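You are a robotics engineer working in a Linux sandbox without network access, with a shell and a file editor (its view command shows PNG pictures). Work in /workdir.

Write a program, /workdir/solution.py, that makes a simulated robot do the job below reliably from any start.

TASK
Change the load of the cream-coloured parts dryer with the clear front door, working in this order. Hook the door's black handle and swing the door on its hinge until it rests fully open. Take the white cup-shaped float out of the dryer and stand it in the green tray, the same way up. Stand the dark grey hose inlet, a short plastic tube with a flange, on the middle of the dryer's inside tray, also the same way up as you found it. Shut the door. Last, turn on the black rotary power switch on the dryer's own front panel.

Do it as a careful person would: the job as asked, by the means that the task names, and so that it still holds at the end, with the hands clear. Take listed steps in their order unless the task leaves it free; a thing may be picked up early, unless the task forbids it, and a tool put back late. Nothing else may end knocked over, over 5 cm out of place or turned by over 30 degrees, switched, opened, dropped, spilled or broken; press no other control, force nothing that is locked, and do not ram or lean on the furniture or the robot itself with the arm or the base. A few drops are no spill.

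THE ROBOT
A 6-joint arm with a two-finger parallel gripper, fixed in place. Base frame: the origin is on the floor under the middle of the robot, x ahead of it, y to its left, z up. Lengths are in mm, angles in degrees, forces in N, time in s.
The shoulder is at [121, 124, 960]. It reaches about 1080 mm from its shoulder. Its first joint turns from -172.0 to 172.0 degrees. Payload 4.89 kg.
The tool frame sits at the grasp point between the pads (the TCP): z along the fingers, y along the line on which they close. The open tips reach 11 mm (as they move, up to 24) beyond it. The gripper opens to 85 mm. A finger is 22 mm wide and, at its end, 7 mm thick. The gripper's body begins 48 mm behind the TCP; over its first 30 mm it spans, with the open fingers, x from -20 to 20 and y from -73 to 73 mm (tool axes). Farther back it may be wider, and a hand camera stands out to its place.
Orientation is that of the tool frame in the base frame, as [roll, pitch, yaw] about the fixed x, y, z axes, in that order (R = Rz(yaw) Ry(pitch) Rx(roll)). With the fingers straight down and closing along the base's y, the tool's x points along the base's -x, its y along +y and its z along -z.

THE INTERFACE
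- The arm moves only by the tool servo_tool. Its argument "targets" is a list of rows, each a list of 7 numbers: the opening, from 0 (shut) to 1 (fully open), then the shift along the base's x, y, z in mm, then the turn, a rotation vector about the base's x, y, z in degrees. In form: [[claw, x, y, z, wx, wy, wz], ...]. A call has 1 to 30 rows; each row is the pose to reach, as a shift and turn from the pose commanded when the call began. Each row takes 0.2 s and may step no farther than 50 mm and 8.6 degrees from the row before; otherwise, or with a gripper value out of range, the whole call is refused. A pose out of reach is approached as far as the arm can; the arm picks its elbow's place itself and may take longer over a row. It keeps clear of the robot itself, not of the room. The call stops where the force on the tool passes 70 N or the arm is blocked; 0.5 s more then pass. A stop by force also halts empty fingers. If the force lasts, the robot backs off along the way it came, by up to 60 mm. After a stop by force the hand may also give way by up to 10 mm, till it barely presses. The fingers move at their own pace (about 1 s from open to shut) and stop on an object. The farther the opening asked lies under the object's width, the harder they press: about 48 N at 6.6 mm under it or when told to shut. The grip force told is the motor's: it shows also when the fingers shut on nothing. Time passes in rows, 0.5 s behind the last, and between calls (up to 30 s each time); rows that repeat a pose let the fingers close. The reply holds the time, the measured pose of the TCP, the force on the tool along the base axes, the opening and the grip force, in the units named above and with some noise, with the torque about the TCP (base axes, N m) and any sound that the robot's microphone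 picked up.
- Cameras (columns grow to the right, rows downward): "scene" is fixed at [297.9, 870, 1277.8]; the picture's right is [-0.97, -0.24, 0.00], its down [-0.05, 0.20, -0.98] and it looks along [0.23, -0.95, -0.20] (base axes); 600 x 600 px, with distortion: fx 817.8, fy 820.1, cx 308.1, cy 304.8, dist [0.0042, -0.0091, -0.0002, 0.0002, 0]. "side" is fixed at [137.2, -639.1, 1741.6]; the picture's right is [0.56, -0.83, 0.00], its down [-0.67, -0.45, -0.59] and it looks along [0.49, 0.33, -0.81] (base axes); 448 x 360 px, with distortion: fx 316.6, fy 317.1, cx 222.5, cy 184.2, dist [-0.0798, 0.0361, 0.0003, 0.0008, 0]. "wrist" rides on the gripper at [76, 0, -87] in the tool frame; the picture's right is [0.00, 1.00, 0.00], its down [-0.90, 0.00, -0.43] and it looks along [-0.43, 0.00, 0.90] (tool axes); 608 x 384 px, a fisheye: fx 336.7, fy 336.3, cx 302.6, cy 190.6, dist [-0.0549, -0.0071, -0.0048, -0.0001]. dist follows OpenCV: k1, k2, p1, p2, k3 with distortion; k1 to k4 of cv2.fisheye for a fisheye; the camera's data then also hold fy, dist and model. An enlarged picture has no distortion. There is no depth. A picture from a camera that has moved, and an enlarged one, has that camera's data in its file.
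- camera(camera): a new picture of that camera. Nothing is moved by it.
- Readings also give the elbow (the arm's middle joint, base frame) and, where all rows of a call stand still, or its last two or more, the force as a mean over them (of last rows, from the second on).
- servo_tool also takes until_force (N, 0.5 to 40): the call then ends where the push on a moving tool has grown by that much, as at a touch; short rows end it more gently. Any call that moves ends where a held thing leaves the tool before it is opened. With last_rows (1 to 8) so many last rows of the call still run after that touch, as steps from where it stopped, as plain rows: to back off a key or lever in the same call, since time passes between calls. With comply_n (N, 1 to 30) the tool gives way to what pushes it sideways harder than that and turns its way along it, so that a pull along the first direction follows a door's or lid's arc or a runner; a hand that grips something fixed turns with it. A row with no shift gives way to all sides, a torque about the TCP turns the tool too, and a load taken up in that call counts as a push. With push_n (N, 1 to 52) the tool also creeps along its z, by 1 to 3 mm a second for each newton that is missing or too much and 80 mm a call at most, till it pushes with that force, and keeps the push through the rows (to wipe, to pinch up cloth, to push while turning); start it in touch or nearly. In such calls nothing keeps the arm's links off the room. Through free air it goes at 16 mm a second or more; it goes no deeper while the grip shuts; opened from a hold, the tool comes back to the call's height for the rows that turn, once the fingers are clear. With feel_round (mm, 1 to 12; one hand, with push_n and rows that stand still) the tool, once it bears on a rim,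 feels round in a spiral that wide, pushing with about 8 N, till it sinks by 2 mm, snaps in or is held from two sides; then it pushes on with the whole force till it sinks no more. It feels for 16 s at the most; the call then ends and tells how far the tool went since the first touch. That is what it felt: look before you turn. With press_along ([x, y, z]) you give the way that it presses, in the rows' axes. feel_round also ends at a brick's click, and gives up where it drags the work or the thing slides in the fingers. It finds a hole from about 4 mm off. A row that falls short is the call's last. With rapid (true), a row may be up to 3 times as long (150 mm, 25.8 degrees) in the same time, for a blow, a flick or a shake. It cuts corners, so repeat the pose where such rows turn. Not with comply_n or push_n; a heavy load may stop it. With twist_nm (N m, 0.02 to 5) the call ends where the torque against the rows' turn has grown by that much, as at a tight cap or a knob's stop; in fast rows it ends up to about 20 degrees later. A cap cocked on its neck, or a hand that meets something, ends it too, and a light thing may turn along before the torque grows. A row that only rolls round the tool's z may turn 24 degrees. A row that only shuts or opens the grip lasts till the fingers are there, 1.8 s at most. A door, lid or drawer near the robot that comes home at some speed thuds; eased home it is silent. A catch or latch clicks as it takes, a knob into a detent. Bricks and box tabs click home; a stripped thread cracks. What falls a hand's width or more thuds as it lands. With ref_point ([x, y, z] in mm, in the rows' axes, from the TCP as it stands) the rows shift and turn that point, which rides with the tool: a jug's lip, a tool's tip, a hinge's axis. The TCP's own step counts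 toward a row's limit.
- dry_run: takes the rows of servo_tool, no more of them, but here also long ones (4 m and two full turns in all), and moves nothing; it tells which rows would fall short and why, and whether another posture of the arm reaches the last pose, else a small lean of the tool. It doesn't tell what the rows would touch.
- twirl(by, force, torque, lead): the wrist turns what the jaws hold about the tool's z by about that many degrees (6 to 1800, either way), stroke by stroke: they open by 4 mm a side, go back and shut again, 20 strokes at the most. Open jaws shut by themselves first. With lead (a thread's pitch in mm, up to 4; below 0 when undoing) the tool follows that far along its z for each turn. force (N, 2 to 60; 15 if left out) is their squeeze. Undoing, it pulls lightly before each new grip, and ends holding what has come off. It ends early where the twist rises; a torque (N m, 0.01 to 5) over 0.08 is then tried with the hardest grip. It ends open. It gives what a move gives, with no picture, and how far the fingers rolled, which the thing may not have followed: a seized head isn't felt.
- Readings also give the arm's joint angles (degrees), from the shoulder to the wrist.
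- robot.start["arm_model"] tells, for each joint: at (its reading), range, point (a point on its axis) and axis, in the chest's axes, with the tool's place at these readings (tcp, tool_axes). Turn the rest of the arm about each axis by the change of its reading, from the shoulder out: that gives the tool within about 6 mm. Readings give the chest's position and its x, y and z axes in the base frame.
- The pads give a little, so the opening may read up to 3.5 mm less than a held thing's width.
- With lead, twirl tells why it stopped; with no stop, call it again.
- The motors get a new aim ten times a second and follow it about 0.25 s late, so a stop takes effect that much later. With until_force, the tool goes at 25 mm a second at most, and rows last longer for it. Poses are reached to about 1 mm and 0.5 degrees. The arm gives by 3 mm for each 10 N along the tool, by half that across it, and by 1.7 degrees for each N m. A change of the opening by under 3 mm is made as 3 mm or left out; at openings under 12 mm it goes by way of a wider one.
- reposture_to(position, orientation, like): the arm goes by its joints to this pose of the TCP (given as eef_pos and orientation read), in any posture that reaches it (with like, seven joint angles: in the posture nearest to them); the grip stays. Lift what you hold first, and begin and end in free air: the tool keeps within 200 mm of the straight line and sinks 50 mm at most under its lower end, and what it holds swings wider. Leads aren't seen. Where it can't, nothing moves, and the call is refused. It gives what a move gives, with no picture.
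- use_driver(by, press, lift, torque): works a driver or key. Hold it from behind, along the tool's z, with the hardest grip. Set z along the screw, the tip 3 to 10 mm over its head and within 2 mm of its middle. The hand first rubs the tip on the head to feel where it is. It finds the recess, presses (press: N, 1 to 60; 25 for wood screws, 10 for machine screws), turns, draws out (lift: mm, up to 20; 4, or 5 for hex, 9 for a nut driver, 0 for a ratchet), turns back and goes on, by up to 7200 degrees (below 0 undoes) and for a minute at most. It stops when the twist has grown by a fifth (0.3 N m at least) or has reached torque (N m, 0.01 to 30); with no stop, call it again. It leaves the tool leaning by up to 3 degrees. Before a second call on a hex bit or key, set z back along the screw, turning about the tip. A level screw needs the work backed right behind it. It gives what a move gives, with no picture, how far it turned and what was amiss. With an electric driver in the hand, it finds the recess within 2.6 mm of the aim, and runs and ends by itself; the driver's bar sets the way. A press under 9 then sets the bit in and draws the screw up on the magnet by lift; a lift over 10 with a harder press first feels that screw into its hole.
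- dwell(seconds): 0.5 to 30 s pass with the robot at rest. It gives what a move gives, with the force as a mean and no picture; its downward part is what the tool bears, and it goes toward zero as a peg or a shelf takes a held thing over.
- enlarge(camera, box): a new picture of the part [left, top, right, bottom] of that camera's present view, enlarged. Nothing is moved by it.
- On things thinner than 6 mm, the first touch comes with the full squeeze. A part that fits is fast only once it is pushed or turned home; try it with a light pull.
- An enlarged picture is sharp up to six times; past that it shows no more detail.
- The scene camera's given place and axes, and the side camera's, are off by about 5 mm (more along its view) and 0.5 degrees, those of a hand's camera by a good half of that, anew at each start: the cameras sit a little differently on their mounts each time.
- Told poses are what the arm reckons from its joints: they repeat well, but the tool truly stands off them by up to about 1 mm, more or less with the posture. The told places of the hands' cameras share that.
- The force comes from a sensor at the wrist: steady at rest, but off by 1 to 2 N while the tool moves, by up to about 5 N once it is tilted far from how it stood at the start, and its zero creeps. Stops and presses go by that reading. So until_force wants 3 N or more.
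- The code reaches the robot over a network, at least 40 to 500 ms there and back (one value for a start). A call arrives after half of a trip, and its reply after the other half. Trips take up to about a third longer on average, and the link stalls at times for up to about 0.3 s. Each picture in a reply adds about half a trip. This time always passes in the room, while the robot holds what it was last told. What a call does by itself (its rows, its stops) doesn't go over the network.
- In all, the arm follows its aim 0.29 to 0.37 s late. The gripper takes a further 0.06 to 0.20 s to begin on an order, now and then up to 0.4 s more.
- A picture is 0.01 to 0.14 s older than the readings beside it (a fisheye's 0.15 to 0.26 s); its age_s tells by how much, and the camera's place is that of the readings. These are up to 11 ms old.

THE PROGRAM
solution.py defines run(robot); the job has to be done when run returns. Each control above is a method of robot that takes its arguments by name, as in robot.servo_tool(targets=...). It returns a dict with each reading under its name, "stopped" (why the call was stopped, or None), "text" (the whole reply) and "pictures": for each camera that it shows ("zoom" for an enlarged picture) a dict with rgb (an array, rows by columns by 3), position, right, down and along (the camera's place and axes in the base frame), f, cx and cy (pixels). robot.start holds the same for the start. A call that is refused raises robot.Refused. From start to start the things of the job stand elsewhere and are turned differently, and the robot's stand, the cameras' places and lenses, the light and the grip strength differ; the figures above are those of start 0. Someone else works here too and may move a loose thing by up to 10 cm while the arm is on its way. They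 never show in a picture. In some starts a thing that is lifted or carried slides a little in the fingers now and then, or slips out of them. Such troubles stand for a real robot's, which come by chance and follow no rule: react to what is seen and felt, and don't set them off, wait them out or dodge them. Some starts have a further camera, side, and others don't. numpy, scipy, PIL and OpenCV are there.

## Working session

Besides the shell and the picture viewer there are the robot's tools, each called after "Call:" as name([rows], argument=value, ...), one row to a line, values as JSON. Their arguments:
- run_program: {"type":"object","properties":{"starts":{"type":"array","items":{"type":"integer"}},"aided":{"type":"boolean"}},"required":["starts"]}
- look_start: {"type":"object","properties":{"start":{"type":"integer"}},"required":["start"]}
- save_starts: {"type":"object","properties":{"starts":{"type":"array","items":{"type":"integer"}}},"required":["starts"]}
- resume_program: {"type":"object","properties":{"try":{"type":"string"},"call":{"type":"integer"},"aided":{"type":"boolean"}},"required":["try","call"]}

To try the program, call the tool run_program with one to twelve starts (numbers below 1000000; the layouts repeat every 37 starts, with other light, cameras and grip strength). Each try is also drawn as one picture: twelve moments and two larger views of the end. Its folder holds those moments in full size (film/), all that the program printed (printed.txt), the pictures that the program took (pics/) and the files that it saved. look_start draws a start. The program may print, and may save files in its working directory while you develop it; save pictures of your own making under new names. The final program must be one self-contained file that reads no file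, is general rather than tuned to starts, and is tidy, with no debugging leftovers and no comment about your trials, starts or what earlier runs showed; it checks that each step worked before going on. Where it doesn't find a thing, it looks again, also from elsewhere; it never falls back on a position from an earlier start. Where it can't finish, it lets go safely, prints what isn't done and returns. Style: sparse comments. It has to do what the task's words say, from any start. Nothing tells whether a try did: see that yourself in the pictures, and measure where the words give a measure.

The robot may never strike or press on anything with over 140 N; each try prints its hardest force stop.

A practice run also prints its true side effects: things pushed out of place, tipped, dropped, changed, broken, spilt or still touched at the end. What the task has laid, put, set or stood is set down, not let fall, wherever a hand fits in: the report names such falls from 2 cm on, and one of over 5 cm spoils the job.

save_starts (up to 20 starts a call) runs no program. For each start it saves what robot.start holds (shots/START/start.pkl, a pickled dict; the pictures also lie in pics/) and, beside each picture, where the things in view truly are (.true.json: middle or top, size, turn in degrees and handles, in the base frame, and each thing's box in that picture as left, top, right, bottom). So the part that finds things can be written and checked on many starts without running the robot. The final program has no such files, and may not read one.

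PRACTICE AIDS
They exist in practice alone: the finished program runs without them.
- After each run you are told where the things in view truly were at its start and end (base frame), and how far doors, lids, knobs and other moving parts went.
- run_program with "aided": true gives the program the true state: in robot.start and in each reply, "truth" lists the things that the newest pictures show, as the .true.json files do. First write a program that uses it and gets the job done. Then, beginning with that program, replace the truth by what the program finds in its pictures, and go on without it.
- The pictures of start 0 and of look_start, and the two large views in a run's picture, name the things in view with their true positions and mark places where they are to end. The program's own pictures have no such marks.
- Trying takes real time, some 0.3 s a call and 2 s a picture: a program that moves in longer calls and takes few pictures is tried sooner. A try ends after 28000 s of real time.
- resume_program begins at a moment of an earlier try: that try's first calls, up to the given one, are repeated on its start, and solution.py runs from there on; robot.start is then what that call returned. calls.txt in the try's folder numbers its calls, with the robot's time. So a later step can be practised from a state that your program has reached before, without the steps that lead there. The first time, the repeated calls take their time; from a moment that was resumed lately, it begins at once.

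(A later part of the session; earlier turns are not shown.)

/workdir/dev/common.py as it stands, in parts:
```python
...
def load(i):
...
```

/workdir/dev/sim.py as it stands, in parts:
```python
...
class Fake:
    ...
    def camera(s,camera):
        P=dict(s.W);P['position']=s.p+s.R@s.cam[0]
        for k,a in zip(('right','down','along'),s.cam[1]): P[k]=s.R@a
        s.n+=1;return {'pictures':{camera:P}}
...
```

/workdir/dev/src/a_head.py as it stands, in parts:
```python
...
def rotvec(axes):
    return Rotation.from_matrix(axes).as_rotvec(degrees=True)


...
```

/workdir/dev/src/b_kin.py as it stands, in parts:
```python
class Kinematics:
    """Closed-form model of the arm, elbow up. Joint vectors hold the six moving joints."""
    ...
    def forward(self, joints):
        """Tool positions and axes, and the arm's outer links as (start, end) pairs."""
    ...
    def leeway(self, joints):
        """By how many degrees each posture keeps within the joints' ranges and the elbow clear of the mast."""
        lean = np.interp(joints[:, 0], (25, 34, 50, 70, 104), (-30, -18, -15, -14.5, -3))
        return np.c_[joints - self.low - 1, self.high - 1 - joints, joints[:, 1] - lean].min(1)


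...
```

```bash
cd /workdir; cmp solution.py dev/final_a.py && echo same; cat dev/dbg.py dev/wrap.py; ls runs/023_start52 runs/023_start52/pics | head -60; sed -n 1,200p dev/sim.py
```

```text
same
import pickle as _pk
np.set_printoptions(suppress=True,precision=1,linewidth=200)
class Spy:
    """development wrapper: logs calls and keeps the pictures"""
    def __init__(s,robot):
        s._r=robot;s.start=robot.start;s.n=0;s.arm=None;s.last=robot.start;s.truth={};s._t(robot.start)
    def _t(s,r):
        for t in r.get('truth') or []: s.truth[t['name']+('_top' if 'top' in t else '')]=t
    def __getattr__(s,name):
        f=getattr(s._r,name)
        if name=='Refused': return f
        def call(**kw):
            r=f(**kw);s.n+=1;s._t(r);a=s.arm
            if name in('camera','enlarge'):
                for k,P in r['pictures'].items():
                    P=dict(P);P['rgb']=cv2.imencode('.png',P['rgb'])[1];P['reading']={k:v for k,v in s.last.items() if k not in('pictures','truth')};P['truth']=r.get('truth');P['frame']=(a.origin,a.axes)
                    _pk.dump(P,open(f'p{s.n:03d}_{kw["camera"]}{"z" if name=="enlarge" else ""}.pkl','wb'))
                print(f'#{s.n}',name,kw)
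            elif 'eef_pos' in r:
                s.last=r
                ex={k:v for k,v in r.items() if k not in('clock','eef_pos','orientation','ft_force','moment','gripper_width','grasp_force','joint angles','stopped','text','pictures','truth','elbow','chest position','chest axes','arm_model','mean force') and not k.startswith('joints allow')}
                print(f'#{s.n}',name[:5],len(kw.get('targets',[])),{k:v for k,v in kw.items() if k not in('targets','position','orientation','like')} or '','t',r['clock'],(r['eef_pos']-a.origin)@a.axes,'F',np.array(r.get('mean force',r['ft_force']))@a.axes,'M',(np.array(r['moment'])@a.axes).round(2).tolist(),'w',r['gripper_width'],r['grasp_force'],'q',[round(r['joint angles'][i]) for i in (0,1,3,4,5,6)],r['stopped'] or '',ex or '')
            return r
        return call
def true_frame(spy):
    d=spy.truth['parts dryer door'];a=spy.truth['parts dryer power switch']['axis']
    return d['pivot'][0],d['pivot'][1],round(bearing(a)/5)*5-90
_run=run;_Job=Job
def _log(name):
    f=getattr(_Job,name)
    def g(s,*a,**k):
        import time;t=time.process_time()
        try: r=f(s,*a,**k)
        except Exception as e: print('>>',name,'raised',repr(e));raise
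        x=r
        if isinstance(r,Sighting):
            x=f'{r.part.name} {r.middle} tilt {r.tilt:.0f} yaw {bearing(r.up):.0f} fit {r.fit:.2f}'
            T=s.arm.robot.truth.get('unwelded float' if r.part is FLOAT else 'hose inlet')
            if T: x+=f'  TRUE {(np.array(T["centre"])-s.arm.origin)@s.arm.axes} tilt {T["tilt"]}'
        if isinstance(r,Move): x=f'worth {r.worth:.0f} grip {r.grip.slope},{r.grip.roll} from h{bearing(r.source.pose[1][:,2]):.0f} w{r.source.worth:.0f} to {r.goal.middle} up {r.goal.axes[:,2]} h{bearing(r.goal.pose[1][:,2]):.0f} w{r.goal.worth:.0f} way {len(r.way)}'
        if name=='see_door': x=s.door
        if name=='locate_tray': x=s.tray
        if name=='locate_dryer': x=(s.arm.origin,bearing(s.arm.axes[:,0]),s.arm.seat,s.mat)
        print('>>',name,x,f'({time.process_time()-t:.1f}s)');return r
    setattr(_Job,name,g)
for _n in("locate_part","inspect",'study','follow_tray','plan','see_door','locate_tray','locate_dryer','take','bring'): _log(_n)
def _logf(name,fmt):
    f=globals()[name]
    def g(*a,**k):
        r=f(*a,**k);print('  .',name,fmt(r));return r
    globals()[name]=g
_logf('door_angle',lambda r:'%.1f %.2f'%r);_logf('find_tray',str);_logf('lamp_lit',str);_logf('track',lambda s:f'{s.middle} {s.fit:.2f}')
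_logf('find_resting',lambda r:' | '.join(f'{s.middle[:2].round()} t{s.tilt:.0f} {s.fit:.2f}' for s in r[:3]))
class Job(_Job):
    def __init__(s,robot): _Job.__init__(s,robot);robot.arm=s.arm
def run(robot):
    try: _run(Spy(robot))
    finally: print(" "*2500)
runs/023_start52:
calls.txt
film
film.png
pics
printed.txt
solution.py

runs/023_start52/pics:
000_scene.json
000_scene.png
000_side.json
000_side.png
000_wrist.json
000_wrist.png
003_wrist.json
003_wrist.png
007_wrist.json
007_wrist.png
011_wrist.json
011_wrist.png
016_wrist.json
016_wrist.png
030_wrist.json
030_wrist.png
037_wrist.json
037_wrist.png
043_wrist.json
043_wrist.png
048_wrist.json
048_wrist.png
052_wrist.json
052_wrist.png
059_wrist.json
059_wrist.png
067_wrist.json
067_wrist.png
072_wrist.json
072_wrist.png
076_wrist.json
076_wrist.png
079_wrist.json
079_wrist.png
083_wrist.json
083_wrist.png
086_wrist.json
086_wrist.png
096_wrist.json
096_wrist.png
101_wrist.json
101_wrist.png
106_wrist.json
106_wrist.png
"""offline stand-in: perfect arm, truth in place of vision; tests the planning only"""
from common import *
from rect import *
import rect as M, time, traceback, warnings;warnings.simplefilter("ignore")
class Refused(Exception): pass
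class Fake:
    Refused=Refused
    def __init__(s,i,seed,mode):
        st,T=load(i);s.start=st;s.o,s.F,ang=frame(T);s.yaw=ang-90;L=lambda p:(np.array(p)-s.o)@s.F
        s.rng=np.random.default_rng(seed*100+i);s.mode=mode
        s.model=Kinematics(st);s.p=np.array(st['eef_pos']);s.R=Rotation.from_euler('xyz',st['orientation'],degrees=True).as_matrix()
        s.q=np.array(st['joint angles'])[Kinematics.MOVING];s.w=85.;s.held=None;s.n=0;s.rows=0;s.door=0.;s.log=[]
        W=st['pictures']['wrist'];s.W=dict(W);s.W['rgb']=np.full((384,608,3),100,'u1');s.cam=((W['position']-s.p)@s.R,[W[k]@s.R for k in('right','down','along')])
        tr=T['washing bench good tray_top'];s.tray=np.array([*L(tr['top'])[:2],tr['yaw']-s.yaw])
        s.parts={FLOAT:[L(T['unwelded float']['centre']),np.eye(3)],INLET:[L(T['hose inlet']['centre']),np.eye(3)]}
        s.discs=[(L(t['centre']),47) for k,t in T.items() if 'shell' in k]
        # stand-ins for the two steel blocks: wherever there is room
        for _ in range(2):
            for x in s.rng.permutation(np.arange(560,1000,10)):
                c=np.array([x,-165,810.])
                if s.free(c,58,None): s.discs.append((c,52));break
        if 'p' in mode:
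            a,us=[(-45,range(240,500,50)),(0,range(40,500,50)),(45,range(-160,200,50))][s.rng.integers(3)]
            s.yaw=a-90;s.F=turn(Z,s.yaw);s.o=-s.F@np.array([s.rng.choice(us)+s.rng.normal()*2,s.rng.choice([-710,-760,-810])+s.rng.normal()*2,0]);s.log.append(f'ang {a} inlet {s.parts[INLET][0][:2].round()} tray {s.tray.round()}')
        s.drops=dict(float=mode.count('f'),inlet=mode.count('i'));s.left=None;s.moved='t' not in mode
    def free(s,c,r,part,tray=True):
        if any(np.linalg.norm((c-d)[:2])<r+q for d,q in s.discs): return False
        if any(np.linalg.norm((c-m)[:2])<r+p.foot_radius for p,(m,_) in s.parts.items() if p is not part and (s.held is None or p is not s.held[0])): return False
        return not tray or depth_in_tray(c,s.tray)<-17-r or part is not None and depth_in_tray(c,s.tray)>r
    def tool(s): return (s.p-s.o)@s.F,s.F.T@s.R
    def reply(s,stopped=None,text=''):
        s.n+=1
        return {'eef_pos':s.p.tolist(),'orientation':Rotation.from_matrix(s.R).as_euler('xyz',degrees=True).tolist(),'joint angles':np.insert(s.q,2,0).tolist(),'ft_force':[0,0,0],'gripper_width':56 if s.held else s.w,'grasp_force':30 if s.held else 0,'stopped':stopped,'text':text,'heard':'click','pictures':{}}
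    def dwell(s,**k): return s.reply()
    def camera(s,camera):
        P=dict(s.W);P['position']=s.p+s.R@s.cam[0]
        for k,a in zip(('right','down','along'),s.cam[1]): P[k]=s.R@a
        s.n+=1;return {'pictures':{camera:P}}
    def reposture_to(s,position,orientation,like):
        s.p=np.array(position);s.R=Rotation.from_euler('xyz',orientation,degrees=True).as_matrix();s.q=np.delete(like,2);return s.reply()
    def drop(s):
        part=s.held[0];t,_=s.tool();tilt=s.rng.choice([0,part.lying_tilt,part.lying_tilt,180]) if 'L' in s.mode else 0
        for k in range(500):
            c=t+s.rng.normal(size=3)*(15+k/4);c[2]=floor_under(c,s.tray)+part.rise(tilt);r=38 if tilt%180 else part.foot_radius
            if in_dryer(c) and np.abs(c-SHELF)[:2].max()<50 or (c[1]<15-r or c[0]>450+r) and c[1]>-300 and s.free(c,r,part): break
        s.parts[part]=[c,stance(s.rng.uniform(0,360),tilt)];s.held=None;s.log.append(f'drop {part.name[:5]} {c[:2].round()} t{tilt} y{bearing(s.parts[part][1][:,2]):.0f} tray{depth_in_tray(c,s.tray):.0f}')
    def servo_tool(s,targets,**k):
        p0,R0=s.p,s.R;prev=np.zeros(7);assert 1<=len(targets)<=30
        for row in np.array(targets):
            R=Rotation.from_rotvec(row[4:],degrees=True).as_matrix()@R0
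            if np.linalg.norm((row-prev)[1:4])>50 or np.linalg.norm(rotvec(R@s.R.T))>8.6: raise Refused('step')
            prev=row;low,high=s.model.low.copy(),s.model.high.copy()
            s.model.low=low-4;s.model.high=high+4
            q=s.model.inverse([(p0+row[1:4],R)],1 if s.q[4]>0 else -1);s.model.low,s.model.high=low,high
            if q is None:
                f=lambda q:np.r_[(s.model.forward(q)[0][0]-p0-row[1:4]),5*rotvec(s.model.forward(q)[1][0]@R.T)]
                r=optimize.least_squares(f,s.q);q=r.x[None]
                if r.cost>1: s.log.append('OUT');return s.reply(text='out of reach')
                if q[0,1]<np.interp(q[0,0],(25,34,50,70,104),(-30,-18,-15,-14.5,-3))-1.5 or q[0,2]>157: s.log.append('MAST'+str(q[0,:3].round()))
            s.p,s.R,s.q=p0+row[1:4],R,q[0];s.rows+=1;t,A=s.tool();w=row[0]*85
            if s.held:
                part,m,a=s.held;s.parts[part]=[t+A@m,A@a]
                if w>55: s.held=None
                elif s.left is not None:
                    s.left-=1
                    if s.left<0: s.drops['float' if part is FLOAT else 'inlet']-=1;s.left=None;s.drop();return s.reply('left')
                if s.held and part is FLOAT and not s.moved:
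                    s.moved=True;old=s.tray.copy()
                    for _ in range(200):
                        s.tray=old+np.r_[level(s.rng.uniform(0,360))[:2]*s.rng.uniform(40,100),s.rng.uniform(-20,20)]
                        cs=placed(np.array([(i*105,j*85,0) for i in(-1,1) for j in(-1,1)]),*s.tray)
                        if cs[:,1].max()<0 and cs[:,1].min()>-330 and all(depth_in_tray(d,s.tray)<-17-q for d,q in s.discs+[(s.parts[INLET][0],35)]): s.log.append(f'tray {s.tray.round()}');break
                    else: s.tray=old
            elif w<53<s.w:
                for part,(m,a) in s.parts.items():
                    if np.linalg.norm(m-t)<22:
                        s.held=(part,(m-t)@A,A.T@a);s.left=s.rng.integers(8,60) if s.drops['float' if part is FLOAT else 'inlet']>0 else None
            h=turn(Z,-s.door)@HANDLE
            if w<16 and np.linalg.norm((t+6*A[:,2]-h)[:2])<40: s.door=float(np.clip(bearing(HANDLE)-bearing(t+6*A[:,2]),0,110))
            s.w=w
        return s.reply()
def shows(view,p): return np.isfinite(view.sample(np.reshape(p,(-1,3)),view.veil)).mean()
def patch(f,job):
    G=M.__dict__;arm=job.arm
    def place():
        o=(f.o-arm.origin)@arm.axes;return (o[0],o[1],f.yaw-bearing(arm.axes[:,0]))
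    G['spot_dryer']=lambda v,foot:(0.9,place());G['fit_dryer']=lambda vs,p:(place(),np.zeros(6),[1]);G['mat_green']=lambda v:0.3
    G['door_angle']=lambda v,a:(f.door,0.8 if shows(v,turn(Z,-f.door)@HANDLE+np.arange(-48,49,8)[:,None]*Z)>0.25 else 0.1)
    G['find_tray']=lambda vs,mat,guess=None:f.tray.copy() if max(shows(v,placed(np.array([(i*105,j*85,850) for i in(-1,0,1) for j in(-1,0,1) if i or j]),*f.tray)) for v in vs)>(0.6 if guess is None else 0.2) else None
    def seen(part): return Sighting(part,f.parts[part][0].copy(),f.parts[part][1][:,2].copy(),0.85)
    def resting(v,part,spots,fallen,tray):
        t=seen(part);return [t] if (fallen or t.tilt<10) and len(spots) and np.linalg.norm((spots-t.middle)[:,:2],axis=1).min()<10 and shows(v,t.spheres[:,:3])>0.7 else []
    G['find_resting']=resting;G['refine']=lambda vs,s:seen(s.part) if min(shows(v,s.spheres[:,:3]) for v in vs)>0.5 else Sighting(s.part,s.middle,s.up,0.4);G['by_groove']=lambda vs,s:s
    G['track']=lambda v,s:seen(s.part) if np.linalg.norm(seen(s.part).middle-s.middle)<40 and shows(v,s.spheres[:,:3])>0.4 else Sighting(s.part,s.middle,s.up,0.1)
    G['lamp_lit']=lambda v:True
    def update(c,view,mat,known=None):
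        vis=np.isfinite(view.sample(c.cells,view.veil));taken=np.zeros_like(vis)
        for d,r in f.discs+[(m,p.foot_radius) for p,(m,_) in f.parts.items() if not(f.held and f.held[0] is p) and (known is None or np.linalg.norm(known[:,:3].mean(0)-m)>30)]: taken|=np.linalg.norm((c.cells-d)[...,:2],axis=-1)<r+4
        x,y=c.cells[...,0],c.cells[...,1];taken|=(y>15)&(x<450)
        c.free=np.where(vis,~(taken&(y>MAT_EDGE+8)),c.free);c.room=ndimage.distance_transform_edt(c.free,CELL)
    Clutter.update=update
def trial(i,seed,mode,verbose=False):
    f=Fake(i,seed,mode);job=Job(f);patch(f,job);t0=time.time();worths=[];looks=[]
    pl=job.plan
    def plan(*a):
        m=pl(*a);worths.append(round(m.worth) if m else None);return m
    job.plan=plan;gn=job.go_near
    def go(*a,**k):
        r=gn(*a,**k)
        if not r: looks.append(np.round(a[0]).astype(int).tolist())
        return r
    job.go_near=go;M.Job=lambda r:job;out=[];M.print=lambda *a:out.append(' '.join(map(str,a)));lg=job.let_go
    def let_go():
        out.append('@'+'>'.join(x.name for x in traceback.extract_tb(sys.exc_info()[2])[1:])+f' tcp{f.tool()[0].round()} q{f.q.round()}')
        if not verbose: lg()
    job.let_go=let_go
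    try: M.run(f)
    except Exception: out.append(traceback.format_exc()[-600:])
    (a,A),(b,B)=f.parts[FLOAT],f.parts[INLET]
    ok=not out and depth_in_tray(a,f.tray)>25 and A[2,2]>.99 and B[2,2]>.99 and np.linalg.norm((b-SHELF)[:2])<10 and f.door<1
    return ok,f'{i}/{seed} foot{job.arm.model.foot[:2].round()} {"ok" if ok else "FAIL"} calls {f.n} {time.time()-t0:.0f}s w{worths} {"nolook "+str(looks) if looks else ""} {f.log[:6] or ""} {" ".join(o.split("Not done")[0] for o in out)}',f,job
if __name__=='__main__':
    mode=sys.argv[1];seeds=eval(sys.argv[2]);ids=eval(sys.argv[3]) if len(sys.argv)>3 else range(37);n=g=0
    for seed in seeds:
        for i in ids:
            ok,line,f,_=trial(i,seed,mode);n+=1;g+=ok
            if not ok or 'v' in mode or 'MAST' in line or 'OUT' in line: print(line,flush=True)
    print(mode,g,'of',n)
```

```bash
cd /workdir; cat > solution.py <<'E'
def run(robot):
    s = robot.start
    print(s["text"])
    print({k: v for k, v in s.items() if k not in ("pictures", "text", "truth", "arm_model")})
    p = robot.camera(camera="scene")
E
cat runs/024_start52/printed.txt | grep -v '^ *$' | sed -n '95,150p' | cut -c1-220
```

```text
  . track [ 502.1 -274.3  821. ] 0.81
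#66 servo 19 {'until_force': 6} t 138.5 [ 509.2 -275.9  831.7] F [ 1.1 -0.5  1.3] M [-0.04, -0.0, -0.16] w 78.1 0.1 q [-99, 25, 113, 100, 58, 35]  
#67 dwell 0 {'seconds': 0.5} t 139.6 [ 509.2 -275.7  831.9] F [ 1.1 -0.6  1.1] M [-0.01, 0.04, -0.17] w 78.1 0.0 q [-99, 25, 113, 100, 58, 35]  
#68 camera {'camera': 'wrist'}
  . track [ 534.  -240.2  821. ] -0.11
#69 servo 3  t 141.1 [ 509.2 -275.7  831.9] F [ 1.  -0.6  1.1] M [-0.03, -0.0, -0.16] w 78.1 0.2 q [-99, 25, 113, 100, 58, 35]  
#70 servo 9  t 143.6 [ 551.7 -283.2  907.5] F [ 0.1 -0.6  0.4] M [-0.04, -0.01, -0.18] w 78.1 0.0 q [-102, 20, 106, 87, 60, 32]  
>> take False (0.3s)
#71 servo 30  t 150.3 [ 437.  -330.7 1064.4] F [ 0.7 -0.4  0.5] M [0.11, 0.09, 0.06] w 78.1 0.0 q [-73, -23, 127, 123, 98, -146]  
#72 servo 2  t 151.4 [ 430.9 -336.6 1079. ] F [ 0.5 -0.6  0.6] M [0.13, 0.08, 0.08] w 78.1 0.0 q [-71, -26, 128, 125, 100, -158]  
#73 dwell 0 {'seconds': 0.5} t 152.5 [ 430.6 -336.8 1079.1] F [ 0.4 -0.6  0.7] M [0.13, 0.06, 0.07] w 78.1 0.0 q [-71, -26, 128, 125, 100, -158]  
#74 camera {'camera': 'wrist'}
  . find_resting [ 515. -183.] t0 0.81 | [ 515. -183.] t0 0.81 | [ 515. -183.] t0 0.81
#75 servo 30  t 159.7 [ 480.2 -292.6 1000.8] F [-0.1 -0.5  1.3] M [0.06, -0.01, 0.03] w 78.1 0.1 q [-84, -14, 132, 136, 82, 22]  
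#76 servo 19  t 164.2 [ 515.5 -277.8  960.1] F [-0.1 -1.1  1.1] M [0.11, 0.0, 0.01] w 78.1 0.1 q [-92, -7, 134, 144, 72, 136]  
#77 dwell 0 {'seconds': 0.5} t 165.2 [ 515.6 -277.8  960.3] F [ 0.1 -1.   1.1] M [0.08, -0.01, 0.0] w 78.1 0.0 q [-92, -7, 134, 144, 72, 136]  
#78 camera {'camera': 'wrist'}
  . find_resting [ 515. -182.] t0 0.84 | [ 515. -182.] t0 0.84 | [ 515. -182.] t0 0.84
>> inspect hose inlet [ 515.2 -182.   821. ] tilt 0 yaw 0 fit 0.84  TRUE [ 514.  -181.3  821. ] tilt 0 (0.3s)
>> locate_part hose inlet [ 515.2 -182.   821. ] tilt 0 yaw 0 fit 0.84  TRUE [ 514.  -181.3  821. ] tilt 0 (0.7s)
>> plan worth 19 grip 42,0.0 from h130 w15 to [140. 106. 883.] up [0. 0. 1.] h105 w15 way 4 (1.8s)
#79 servo 7  t 169.5 [ 547.6 -221.8  906.6] F [-0.8 -1.7  1.1] M [0.06, -0.15, -0.22] w 78.1 0.0 q [-102, 14, 124, 130, 42, 79]  
#80 dwell 0 {'seconds': 0.5} t 170.5 [ 547.5 -221.6  906.8] F [-0.6 -1.7  1.1] M [0.09, -0.14, -0.23] w 78.1 0.1 q [-102, 14, 124, 130, 42, 79]  
#81 camera {'camera': 'wrist'}
  . track [ 514.8 -182.4  821. ] 0.87
#82 servo 19 {'until_force': 6} t 175.2 [ 518.8 -186.9  831.8] F [ 0.7 -1.4  2. ] M [-0.02, -0.08, -0.09] w 78.1 0.1 q [-97, 26, 126, 150, 42, 87]  
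#83 dwell 0 {'seconds': 0.5} t 176.3 [ 518.8 -186.9  831.8] F [ 0.6 -1.4  1.8] M [-0.02, -0.06, -0.06] w 78.1 0.1 q [-97, 26, 126, 150, 42, 87]  
#84 camera {'camera': 'wrist'}
  . track [ 514.8 -182.8  821. ] 0.84
#85 servo 3  t 178.5 [ 518.8 -186.9  831.8] F [ 0.6 -1.5  1.9] M [0.01, -0.12, -0.14] w 57.2 47.7 q [-97, 26, 126, 150, 42, 87]  
>> take True (0.2s)
#86 servo 7  t 180.3 [ 518.3 -187.3  903.4] F [ 0.4 -1.2  0.6] M [0.08, 0.01, -0.1] w 45.1 0.1 q [-97, 16, 124, 138, 42, 87] stopped in row 7: the held thing left the tool; the commanded pose is now the measured one {'st
>> bring raised Dropped()
#87 servo 3  t 182.2 [ 518.4 -187.2  903.5] F [ 0.1 -1.1  0.7] M [0.07, -0.04, -0.14] w 78.1 0.1 q [-97, 16, 124, 138, 42, 87]  
#88 servo 1  t 183.1 [ 518.2 -187.3  910.9] F [ 0.3 -1.8  0.8] M [0.1, 0.0, -0.17] w 78.1 0.0 q [-97, 15, 124, 137, 42, 87]  
#89 servo 8  t 185.4 [ 518.2 -282.3 1080.4] F [ 0.  -0.8  0.5] M [0.13, 0.0, 0.0] w 78.1 0.0 q [-93, -17, 121, 122, 72, 135]  
#90 dwell 0 {'seconds': 0.5} t 186.5 [ 518. -282. 1080.] F [ 0.2 -0.7  0.9] M [0.12, 0.01, 0.01] w 78.1 0.1 q [-92, -17, 121, 122, 72, 135]  
#91 camera {'camera': 'wrist'}
  . find_resting [ 518. -177.] t0 0.81 | [ 518. -177.] t0 0.81 | [ 518. -177.] t0 0.81
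#92 servo 4  t 191.0 [ 518.4 -272.3  960.3] F [-0.2 -0.9  1.6] M [0.08, -0.04, -0.01] w 78.1 0.0 q [-92, -6, 133, 144, 72, 136]  
#93 dwell 0 {'seconds': 0.5} t 192.0 [ 518.5 -272.3  960.6] F [-0.2 -0.8  1.6] M [0.09, 0.01, 0.02] w 78.1 0.1 q [-92, -6, 133, 144, 72, 136]  
#94 camera {'camera': 'wrist'}
  . find_resting [ 517. -177.] t0 0.87 | [ 517. -177.] t0 0.87 | [ 517. -177.] t0 0.87
#95 servo 30  t 199.9 [ 452.5 -252.9  935. ] F [ 1.3 -1.5  0.6] M [0.25, 0.16, 0.24] w 78.1 0.0 q [-65, 5, 141, 184, 107, -42]  
#96 servo 20  t 204.6 [ 394.8 -280.6  895.7] F [ 0.9 -2.5  1.6] M [0.19, 0.18, 0.41] w 78.1 0.1 q [-49, 30, 147, 227, 129, -152]  
#97 dwell 0 {'seconds': 0.5} t 205.6 [ 394.8 -280.6  895.7] F [ 0.6 -2.4  1.5] M [0.17, 0.18, 0.37] w 78.1 0.0 q [-49, 30, 147, 227, 129, -152]  
#98 camera {'camera': 'wrist'}
>> study hose inlet [ 516.8 -176.8  821. ] tilt 0 yaw 0 fit 0.86  TRUE [ 516.1 -177.7  821. ] tilt 0 (3.5s)
>> inspect hose inlet [ 516.8 -176.8  821. ] tilt 0 yaw 0 fit 0.86  TRUE [ 516.1 -177.7  821. ] tilt 0 (4.5s)
>> locate_part hose inlet [ 516.8 -176.8  821. ] tilt 0 yaw 0 fit 0.86  TRUE [ 516.1 -177.7  821. ] tilt 0 (7.4s)
>> plan worth 19 grip 42,0.0 from h140 w15 to [140. 106. 883.] up [0. 0. 1.] h105 w15 way 4 (1.6s)
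#99 servo 30  t 217.5 [ 486.3 -218.8  927.4] F [ 0.  -0.8  0.6] M [0.08, -0.01, -0.05] w 78.1 0.2 q [-85, 6, 121, 131, 71, -1]  
#100 servo 24  t 223.0 [ 555.9 -208.5  906.6] F [ 0.2 -1.1  0.9] M [0.02, -0.05, -0.13] w 78.1 0.1 q [-101, 18, 116, 116, 44, 67]  
#101 dwell 0 {'seconds': 0.5} t 224.1 [ 555.6 -208.6  906.7] F [ 0.2 -1.2  1.3] M [0.02, -0.12, -0.18] w 78.1 0.0 q [-101, 17, 116, 116, 45, 67]  
#102 camera {'camera': 'wrist'}
  . track [ 516.8 -177.5  821. ] 0.84
```

Call:
resume_program(try="023_start52", call=85)

```text
start 52: the program ran to its end; ended at 187 s after 1 calls; force stops 0; side effects: hose inlet was let fall 4 cm into its place; picture: runs/025_start52/film.png
truly, at the start (base frame, mm): parts dryer door middle [718.0, -371.0, 968.0], turned to 0.0 degrees (shut 0.0, open 110.0); unwelded float middle [769.0, -441.0, 888.0], turned -63.0 degrees; washing bench good tray top [472.0, -416.0, 808.0], turned -45.0 degrees; hose inlet middle [267.0, -425.0, 821.0], turned -102.0 degrees; parts dryer tray top [792.0, -438.0, 862.0], turned -135.0 degrees; parts dryer power switch middle [587.0, -496.0, 936.0], turned to 0.0 degrees (shut 0.0, open 90.0); parts dryer start button middle [537.0, -553.0, 936.0], slid to -0.0 (shut 0.0, open 4.0); washing bench good tray middle [472.0, -416.0, 825.0], turned -45.0 degrees; dirty mould backing plate middle [243.0, -577.0, 813.0], turned -135.0 degrees
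truly, at the end (base frame, mm): parts dryer door middle [750.0, -136.0, 968.0], turned to 110.0 degrees (shut 0.0, open 110.0); unwelded float middle [469.0, -419.0, 834.0], turned -143.0 degrees; washing bench good tray top [472.0, -416.0, 808.0], turned -45.0 degrees; hose inlet middle [269.0, -424.0, 821.0], turned -86.0 degrees; parts dryer tray top [792.0, -438.0, 862.0], turned -135.0 degrees; parts dryer power switch middle [587.0, -496.0, 936.0], turned to 0.0 degrees (shut 0.0, open 90.0); washing bench good tray middle [472.0, -416.0, 825.0], turned -45.0 degrees; wet washed fan shell middle [574.0, -190.0, 809.0], turned -133.0 degrees; dirty mould backing plate middle [243.0, -577.0, 813.0], turned -135.0 degrees; parts dryer start button middle [537.0, -553.0, 936.0], slid to -0.0 (shut 0.0, open 4.0); wet washed fan shell middle [648.0, -115.0, 809.0], turned -133.0 degrees
truly, parts that move: parts dryer door turns from 0 (shut) to 110 (open) degrees: 0 at the start, 0 to 110 on the way, 110 at the end; parts dryer power switch turns from 0 (shut) to 90 (open) degrees: 0 at the start, 0 to 0 on the way, 0 at the end; parts dryer start button slides from 0 (shut) to 4 (open) mm: -0 at the start, -0 to -0 on the way, -0 at the end; parts dryer fan turns from 0 (shut) to 360 (open) degrees: 0 at the start, 0 to 0 on the way, 0 at the end; ultrasonic bath start button slides from 0 (shut) to 4 (open) mm: -0 at the start, -0 to -0 on the way, -0 at the end; ultrasonic bath power switch turns from 0 (shut) to 90 (open) degrees: -0 at the start, -0 to -0 on the way, -0 at the end; washing bench left drawer slides from 0 (shut) to 360 (open) mm: 0 at the start, 0 to 0 on the way, 0 at the end; washing bench right drawer slides from 0 (shut) to 360 (open) mm: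 0 at the start, 0 to 0 on the way, 0 at the end
clock: 186.7
eef_pos: [335.3, -280.4, 896.5]
orientation: [-178.1, -59.9, -117.3]
ft_force: [-2.3, 0.1, 0.7]
moment: [-0.07, -0.28, 0.35]
gripper_width: 78.1
grasp_force: 0.1
joint angles: [-35.0, 18.6, 0.0, 143.8, 178.9, 148.4, -108.1]
elbow: [175.1, -72.0, 1363.2]
out of reach, approached as far as the arm can: row 1 (row 1: the arm would meet the robot's body; short by 35.0 mm and 0.0 degrees)
joints allow a turn about the tool's z of: [280.0, -10.0]
chest position: [-0.1, -0.1, 960.1]
chest axes: [[1.0, 0.0, 0.0], [0.0, 1.0, 0.0], [0.0, 0.0, 1.0]]
{'stopped': None, 'clock': 186.7, 'eef_pos': [335.3, -280.4, 896.5], 'orientation': [-178.1, -59.9, -117.3], 'ft_force': [-2.3, 0.1, 0.7], 'moment': [-0.07, -0.28, 0.35], 'gripper_width': 78.1, 'grasp_force': 0.1, 'joint angles': [-35.0, 18.6, 0.0, 143.8, 178.9, 148.4, -108.1], 'elbow': [175.1, -72.0, 1363.2], 'out of reach, approached as far as the arm can': "row 1 (row 1: the arm would meet the robot's body; short by 35.0 mm and 0.0 degrees)", "joints allow a turn about the tool's z of": [280.0, -10.0], 'chest position': [-0.1, -0.1, 960.1], 'chest axes': [[1.0, 0.0, 0.0], [0.0, 1.0, 0.0], [0.0, 0.0, 1.0]]}
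```

```bash
cd /workdir; cp dev/final_a.py solution.py
```

```text
(no output)
```

```bash
cd /workdir/dev; cat > probe_body.py <<'E'
import pickle, re
def run(robot):
    m = Kinematics(robot.start)
    q0 = np.array(robot.start["joint angles"])[Kinematics.MOVING]
    p0 = np.array(robot.start["eef_pos"]); r0 = Rotation.from_euler("xyz", robot.start["orientation"], degrees=True).as_matrix()
    print(m.foot, m.upper, m.fore, m.offset, m.link, m.hand, m.low, m.high)
    rng = np.random.default_rng(1); out = []
    while len(out) < 700:
        q = np.array([rng.uniform(-104, 104), rng.uniform(-5, 60), rng.uniform(120, 158), rng.uniform(90, 260), rng.uniform(16, 164), rng.uniform(-175, 175)])
        p, R, links = m.forward(q)
        if p[0, 2] < 800 or m.leeway(q[None])[0] < 0: continue
        mid = np.r_[q[0], max(q0[1], 0), q0[2], q0[3], q0[4], q[5]]
        Q = np.r_[np.linspace(q0, mid, 7)[1:], np.linspace(mid, q, 25)[1:]]
        P, A, _ = m.forward(Q)
        rows = [[1.0, *(p - p0), *rotvec(a @ r0.T)] for p, a in zip(P, A)]
        try: r = robot.dry_run(targets=np.array(rows).tolist())
        except robot.Refused as e:
            if len(out) < 30: print("refused", e)
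            continue
        out.append((Q, r["text"]))
        if len(out) < 12: print(q.round(), r["text"][:400])
    pickle.dump((out, m.foot), open("body.pkl", "wb"))
E
cat src/a_head.py src/b_kin.py probe_body.py > ../solution.py
```

```text
(no output)
```

Call:
run_program(starts=[52], aided=true)

```text
start 52: the program ran to its end; ended at 48 s after 700 calls; force stops 0; side effects: none; picture: runs/026_start52/film.png
truly, at the start (base frame, mm): parts dryer door middle [718.0, -371.0, 968.0], turned to 0.0 degrees (shut 0.0, open 110.0); unwelded float middle [769.0, -441.0, 888.0], turned -63.0 degrees; washing bench good tray top [472.0, -416.0, 808.0], turned -45.0 degrees; hose inlet middle [267.0, -425.0, 821.0], turned -102.0 degrees; parts dryer tray top [792.0, -438.0, 862.0], turned -135.0 degrees; parts dryer power switch middle [587.0, -496.0, 936.0], turned to 0.0 degrees (shut 0.0, open 90.0); parts dryer start button middle [537.0, -553.0, 936.0], slid to -0.0 (shut 0.0, open 4.0); washing bench good tray middle [472.0, -416.0, 825.0], turned -45.0 degrees; dirty mould backing plate middle [243.0, -577.0, 813.0], turned -135.0 degrees
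truly, at the end (base frame, mm): parts dryer door middle [718.0, -371.0, 968.0], turned to 0.0 degrees (shut 0.0, open 110.0); unwelded float middle [769.0, -441.0, 888.0], turned -63.0 degrees; washing bench good tray top [472.0, -416.0, 808.0], turned -45.0 degrees; hose inlet middle [267.0, -425.0, 821.0], turned -102.0 degrees; parts dryer tray top [792.0, -438.0, 862.0], turned -135.0 degrees; parts dryer power switch middle [587.0, -496.0, 936.0], turned to 0.0 degrees (shut 0.0, open 90.0); parts dryer start button middle [537.0, -553.0, 936.0], slid to -0.0 (shut 0.0, open 4.0); washing bench good tray middle [472.0, -416.0, 825.0], turned -45.0 degrees; dirty mould backing plate middle [243.0, -577.0, 813.0], turned -135.0 degrees
truly, parts that move: parts dryer door turns from 0 (shut) to 110 (open) degrees: 0 at the start, 0 to 0 on the way, 0 at the end; parts dryer power switch turns from 0 (shut) to 90 (open) degrees: 0 at the start, 0 to 0 on the way, 0 at the end; parts dryer start button slides from 0 (shut) to 4 (open) mm: -0 at the start, -0 to -0 on the way, -0 at the end
[ 5.990e+01 -1.000e-01  9.601e+02] 425.01863707389293 391.96830000443214 133.94863 99.95247000000005 242.07383 [-104.  -95.    2.  -66. -170. -175.] [104. 112. 155. 273. 170. 175.]
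[  2.  57. 125. 251.  62. -27.] every row is in reach
[ 68.  22. 141.  95. 128.  13.] would fall short: row 29, 30 (row 29: the arm would meet the robot's body; short by 9.0 mm and 1.0 degrees; no clear posture reaches the last pose from here)
[  3.   3. 144. 222. 107. 146.] every row is in reach
[-64.   0. 152. 236. 146. -10.] every row is in reach
[-47.  -5. 145. 212. 140. -76.] every row is in reach
[-59.  37. 151. 254.  38.  -6.] every row is in reach
[ 82.  22. 142.  94. 116. 147.] would fall short: row 29, 30 (row 29: the arm would meet the robot's body; short by 7.0 mm and 1.0 degrees; no clear posture reaches the last pose from here)
[ 40.   7. 135.  91.  55. -28.] every row is in reach
[-82.  36. 134. 213. 113. -24.] every row is in reach
[ 41.   3. 134. 162. 114. -15.] every row is in reach
[-81.   8. 131. 143.  62.  27.] every row is in reach
```

```bash
cd /workdir; cp dev/final_a.py solution.py; cat runs/026_start52/printed.txt | cut -c1-450 | head -50
```

```text
[ 5.990e+01 -1.000e-01  9.601e+02] 425.01863707389293 391.96830000443214 133.94863 99.95247000000005 242.07383 [-104.  -95.    2.  -66. -170. -175.] [104. 112. 155. 273. 170. 175.]
[  2.  57. 125. 251.  62. -27.] every row is in reach
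[ 68.  22. 141.  95. 128.  13.] would fall short: row 29, 30 (row 29: the arm would meet the robot's body; short by 9.0 mm and 1.0 degrees; no clear posture reaches the last pose from here)
[  3.   3. 144. 222. 107. 146.] every row is in reach
[-64.   0. 152. 236. 146. -10.] every row is in reach
[-47.  -5. 145. 212. 140. -76.] every row is in reach
[-59.  37. 151. 254.  38.  -6.] every row is in reach
[ 82.  22. 142.  94. 116. 147.] would fall short: row 29, 30 (row 29: the arm would meet the robot's body; short by 7.0 mm and 1.0 degrees; no clear posture reaches the last pose from here)
[ 40.   7. 135.  91.  55. -28.] every row is in reach
[-82.  36. 134. 213. 113. -24.] every row is in reach
[ 41.   3. 134. 162. 114. -15.] every row is in reach
[-81.   8. 131. 143.  62.  27.] every row is in reach
```

```bash
cd /workdir/dev; cat common.py | head -30; cat rect.py | head; cat > fit_body.py <<'E'
from common import *
from rect import *
import pickle,re,collections
np.set_printoptions(suppress=True,precision=0,linewidth=200)
out,foot=pickle.load(open('/workdir/runs/026_start52/body.pkl','rb'))
st,T=load(15);m=Kinematics(st)
C=collections.Counter();bad=[];good=[]
for Q,t in out:
    g=re.search(r'\(row (\d+): ([^;]*);',t)
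    C[g.group(2) if g else t[:40]]+=1
    if g:
        k=int(g.group(1))-1
        if 'body' in g.group(2): bad.append((Q[k],Q[k-1],t))
        good+=list(Q[6:k])
    else: good+=list(Q[-1:])
print(C)
for q,qq,t in bad[:70]:
    p,R,L=m.forward(q);print(q,'tcp',p[0],'wrist',L[0][1][0],'corner',L[1][1][0],'centre',L[2][1][0],re.search(r'short by ([\d.]+)',t).group(1))
E
python fit_body.py
```

```text
import pickle,json,numpy as np,glob,os
def load(i):
    s=pickle.load(open(f'/workdir/shots/{i}/start.pkl','rb'))
    T={}
    for f in sorted(glob.glob(f'/workdir/shots/{i}/pics/*.true.json')):
        for t in json.load(open(f))['things']:
            k=t['name']+('_top' if 'top' in t else '')
            if 'shell' in k: k+=str(t['centre'])
            T[k]=t
    return s,T
def frame(T):
    d=T['parts dryer door']
    p=np.array(d['pivot']);h=np.array(d['handles'][0])
    if 'parts dryer power switch' in T:
        a=np.array(T['parts dryer power switch']['axis']);ang=np.degrees(np.arctan2(a[1],a[0]))
    else:
        ang=np.degrees(np.arctan2(*(h-p)[1::-1]))+97.6
    ang=np.radians(round(ang/5)*5)
    v=np.array([np.cos(ang),np.sin(ang),0]);u=np.array([v[1],-v[0],0])
    return np.array([p[0],p[1],0]),np.stack([u,v,[0,0,1]],1),np.degrees(ang)
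import pickle,glob,sys
for f in sorted(glob.glob('/workdir/dev/src/*.py')): exec(compile(open(f).read(),f,'exec'))
np.set_printoptions(suppress=True,precision=1,linewidth=200)
def raw(f):
    P=pickle.load(open(f,'rb'))
    if P['rgb'].ndim<3: P['rgb']=cv2.imdecode(P['rgb'],1)
    return P
def ld(f,frame=None):
    P=raw(f);v=View(P,*(frame or P['frame']));v.P=P;return v
def bgr(v,gain=1): return (255*(np.clip(np.exp(v.image if hasattr(v,'image') else np.nan_to_num(v))-15.9,0,255)[:,:,::-1]/255.)**(1/gain)).astype('u1').copy()
Counter({'every row is in reach': 547, 'joint 6 at its end (1 is at the shoulder)': 100, "the arm would meet the robot's body": 52, 'joint 4 at its end (1 is at the shoulder)': 1})
[ 68.  21. 139.  94. 126.  13.] tcp [125. 140. 817.] wrist [161. 271. 991.] corner [ 43. 318. 991.] centre [ 59. 357. 900.] 9.0
[ 82.  22. 140.  94. 115. 147.] tcp [ 43. 118. 807.] wrist [ 91. 278. 983.] corner [-34. 296. 983.] centre [-29. 333. 891.] 7.0
[-25.  28. 121. 174. 160. -75.] tcp [ 502. -306.  970.] wrist [ 429. -162. 1002.] corner [ 482.  -46. 1002.] centre [ 564.  -84. 1045.] 12.0
[ 97.  19. 135.  96.  77.  21.] tcp [-146.  138.  800.] wrist [  15.  305. 1010.] corner [-111.  290. 1010.] centre [-118.  342.  926.] 12.0
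[ 69.  -2. 151. 228. 153.  58.] tcp [ 247.  265. 1122.] wrist [ 119.  175. 1046.] corner [  -0.  220. 1046.] centre [   7.  239. 1144.] 16.0
[ -14.   12.  129.  245.  152. -146.] tcp [ 449. -179. 1196.] wrist [ 386.  -74. 1072.] corner [ 416.   49. 1072.] centre [ 394.   55. 1169.] 30.0
[ -73.   58.  130.  242.  150. -167.] tcp [ 119. -464.  803.] wrist [ 153. -290.  796.] corner [ 275. -254.  796.] centre [ 292. -311.  876.] 9.0
[ -9.  30. 119. 132. 149.  55.] tcp [ 515. -150.  844.] wrist [470. -61. 993.] corner [491.  64. 993.] centre [585.  48. 964.] 13.0
[  52.   14.  133.   95.  140. -102.] tcp [257. 171. 870.] wrist [ 247.  255. 1044.] corner [ 146.  332. 1044.] centre [184. 381. 966.] 8.0
[-47.  -1. 136. 183. 155.  35.] tcp [ 280. -358. 1112.] wrist [ 248. -190. 1107.] corner [ 340. -103. 1107.] centre [ 386. -152. 1182.] 20.0
[-93.  17. 136.  93. 148.  49.] tcp [ -25. -233.  865.] wrist [  50. -301. 1014.] corner [ 177. -308. 1014.] centre [ 174. -356.  927.] 4.0
[  -0.   30.  136.   93.  151. -122.] tcp [284. -78. 817.] wrist [369.   5. 947.] corner [370. 132. 947.] centre [399. 132. 851.] 16.0
[ 33.   6. 126. 244. 153.  77.] tcp [ 437.  150. 1256.] wrist [ 336.  190. 1122.] corner [ 266.  296. 1122.] centre [ 234.  275. 1214.] 17.0
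[ -90.   28.  129.  137.  148. -138.] tcp [ -12. -407.  819.] wrist [  67. -356.  973.] corner [ 194. -356.  973.] centre [ 194. -450.  940.] 13.0
[-34.   7. 140. 116. 154.  26.] tcp [ 256. -235.  912.] wrist [ 281. -141. 1053.] corner [ 352.  -36. 1053.] centre [ 423.  -84. 1002.] 11.0
[ -93.    7.  119.  161.  150. -121.] tcp [ -41. -515. 1103.] wrist [  49. -368. 1148.] corner [ 175. -374. 1148.] centre [ 171. -457. 1204.] 13.0
[ 21.  -2. 132. 166. 151.  34.] tcp [ 492.   84. 1101.] wrist [ 322.  110. 1135.] corner [ 276.  228. 1135.] centre [ 351.  257. 1194.] 6.0
[ -7.   1. 134. 113. 151.  84.] tcp [ 378. -120.  960.] wrist [ 342.  -29. 1105.] corner [ 358.   97. 1105.] centre [ 449.   85. 1067.] 8.0
[ 15.  -2. 148. 249. 158. 115.] tcp [ 343.  -18. 1178.] wrist [ 253.   58. 1060.] corner [ 221.  181. 1060.] centre [ 199.  175. 1157.] 34.0
[ -93.    7.  127.  145.  149. -145.] tcp [ -38. -448. 1006.] wrist [  49. -332. 1109.] corner [ 176. -339. 1109.] centre [ 171. -437. 1128.] 9.0
[  19.   -3.  153.  149.  147. -123.] tcp [341.  23. 916.] wrist [ 222.   63. 1047.] corner [ 180.  183. 1047.] centre [ 275.  216. 1046.] 10.0
[ 31.  27. 146. 222. 153.  52.] tcp [434. 129. 952.] wrist [261. 129. 949.] corner [196. 238. 949.] centre [ 253.  272. 1024.] 19.0
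[-31.  28. 132. 209. 143. 125.] tcp [ 467. -310.  946.] wrist [ 349. -163.  968.] corner [413. -54. 968.] centre [ 470.  -88. 1043.] 4.0
[ -11.   18.  142.   96.  108. -144.] tcp [173.  37. 803.] wrist [322. -46. 995.] corner [347.  79. 995.] centre [390.  70. 905.] 13.0
[100.  -1. 145. 100.  95. -50.] tcp [-73. 100. 825.] wrist [  13.  215. 1067.] corner [-112.  192. 1067.] centre [-125.  262.  997.] 9.0
[ -18.   18.  146.   96.  141. -143.] tcp [169. -94. 839.] wrist [287. -67. 988.] corner [327.  53. 988.] centre [362.  42. 895.] 11.0
[ 55.  13. 147. 240. 157. 168.] tcp [ 329.  225. 1090.] wrist [ 187.  191. 1007.] corner [  84.  265. 1007.] centre [  93.  278. 1105.] 11.0
[-24.  51. 129. 235. 155. -98.] tcp [ 457. -271.  857.] wrist [ 365. -129.  834.] corner [417. -13. 834.] centre [469. -36. 916.] 10.0
[-27.  16. 143.  96. 128.  28.] tcp [170. -72. 827.] wrist [ 292. -111. 1003.] corner [ 350.    2. 1003.] centre [390. -19. 913.] 4.0
[-81.   8. 148. 228. 153.  50.] tcp [  36. -362. 1086.] wrist [ 102. -215. 1023.] corner [ 227. -195. 1023.] centre [ 232. -224. 1119.] 15.0
[-52.  45. 132.  90. 106.  95.] tcp [170. -31. 758.] wrist [ 262. -247.  871.] corner [ 362. -169.  871.] centre [ 365. -173.  772.] 10.0
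[ -35.   26.  137.  235.  152. -113.] tcp [ 369. -319. 1025.] wrist [ 308. -168.  965.] corner [381. -64. 965.] centre [ 407.  -83. 1060.] 15.0
[ 42.   5. 134. 156. 149.  65.] tcp [426. 233. 998.] wrist [ 274.  203. 1088.] corner [ 189.  297. 1088.] centre [ 260.  361. 1118.] 14.0
[-20.  22. 147. 237. 153.  54.] tcp [ 382. -207. 1018.] wrist [281. -75. 968.] corner [325.  44. 968.] centre [ 361.   30. 1061.] 26.0
[ 55.  35. 140. 241. 152.  58.] tcp [368. 303. 962.] wrist [215. 234. 916.] corner [110. 307. 916.] centre [ 133.  340. 1008.] 26.0
[-94.  21. 141. 120. 148.  78.] tcp [ -30. -262.  824.] wrist [  48. -276.  987.] corner [ 175. -285.  987.] centre [ 169. -360.  921.] 3.0
[-87.  20. 146.  93. 145. -47.] tcp [   3. -137.  841.] wrist [  77. -240.  977.] corner [ 204. -234.  977.] centre [ 206. -263.  881.] 9.0
[-19.  28. 141.  94.  97.  58.] tcp [157.  80. 792.] wrist [321. -80. 951.] corner [362.  40. 951.] centre [386.  32. 854.] 16.0
[ 86.  15. 132.  99. 148.  59.] tcp [151. 291. 882.] wrist [  74.  324. 1041.] corner [ -53.  332. 1041.] centre [-48. 399. 966.] 8.0
[-45.  28. 133. 242. 155.  80.] tcp [ 311. -375. 1048.] wrist [ 295. -228.  965.] corner [ 386. -138.  965.] centre [ 397. -149. 1064.] 6.0
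[-42.  12. 139. 127. 147.  74.] tcp [ 247. -261.  871.] wrist [ 269. -180. 1032.] corner [ 354.  -85. 1032.] centre [ 422. -147.  992.] 3.0
[ -24.   48.  140.  236.  151. -119.] tcp [ 410. -238.  854.] wrist [302. -99. 857.] corner [353.  17. 857.] centre [414.  -9. 932.] 8.0
[-31.  40. 138.  92.  98. -81.] tcp [158.  59. 779.] wrist [ 310. -141.  895.] corner [375. -31. 895.] centre [381. -35. 795.] 21.0
[ 66.  30. 138. 255. 164. 132.] tcp [ 299.  297. 1042.] wrist [173. 273. 945.] corner [ 57. 324. 945.] centre [  58.  328. 1045.] 18.0
[ 84.  50. 142. 232. 155.  17.] tcp [187. 372. 834.] wrist [ 79. 242. 848.] corner [-47. 256. 848.] centre [-39. 333. 912.] 21.0
[ -1.  32. 144.  91.  71. -44.] tcp [ 95. 214. 811.] wrist [312.   3. 927.] corner [314. 130. 927.] centre [321. 130. 828.] 9.0
[  10.   -1.  141.  116.  154. -156.] tcp [359. -31. 947.] wrist [ 296.   50. 1085.] corner [ 273.  175. 1085.] centre [ 363.  191. 1044.] 14.0
[ -10.   33.  141.   91.  137. -107.] tcp [172. -63. 808.] wrist [329. -40. 929.] corner [351.  85. 929.] centre [363.  83. 829.] 10.0
[ -98.   48.  141.  245.  149. -143.] tcp [ -71. -399.  871.] wrist [  31. -253.  858.] corner [ 157. -270.  858.] centre [ 149. -326.  941.] 12.0
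[ 18.   8. 142. 202. 149. 169.] tcp [ 477.   56. 1043.] wrist [ 300.   84. 1041.] corner [ 261.  205. 1041.] centre [ 320.  224. 1119.] 3.0
[-19.  34. 126. 183. 152.  37.] tcp [ 517. -239.  881.] wrist [ 415. -113.  946.] corner [456.   7. 946.] centre [543. -22. 985.] 5.0
[ 63.  28. 139. 208. 154.  41.] tcp [331. 346. 944.] wrist [184. 259. 956.] corner [ 71. 317. 956.] centre [ 105.  383. 1022.] 15.0
```

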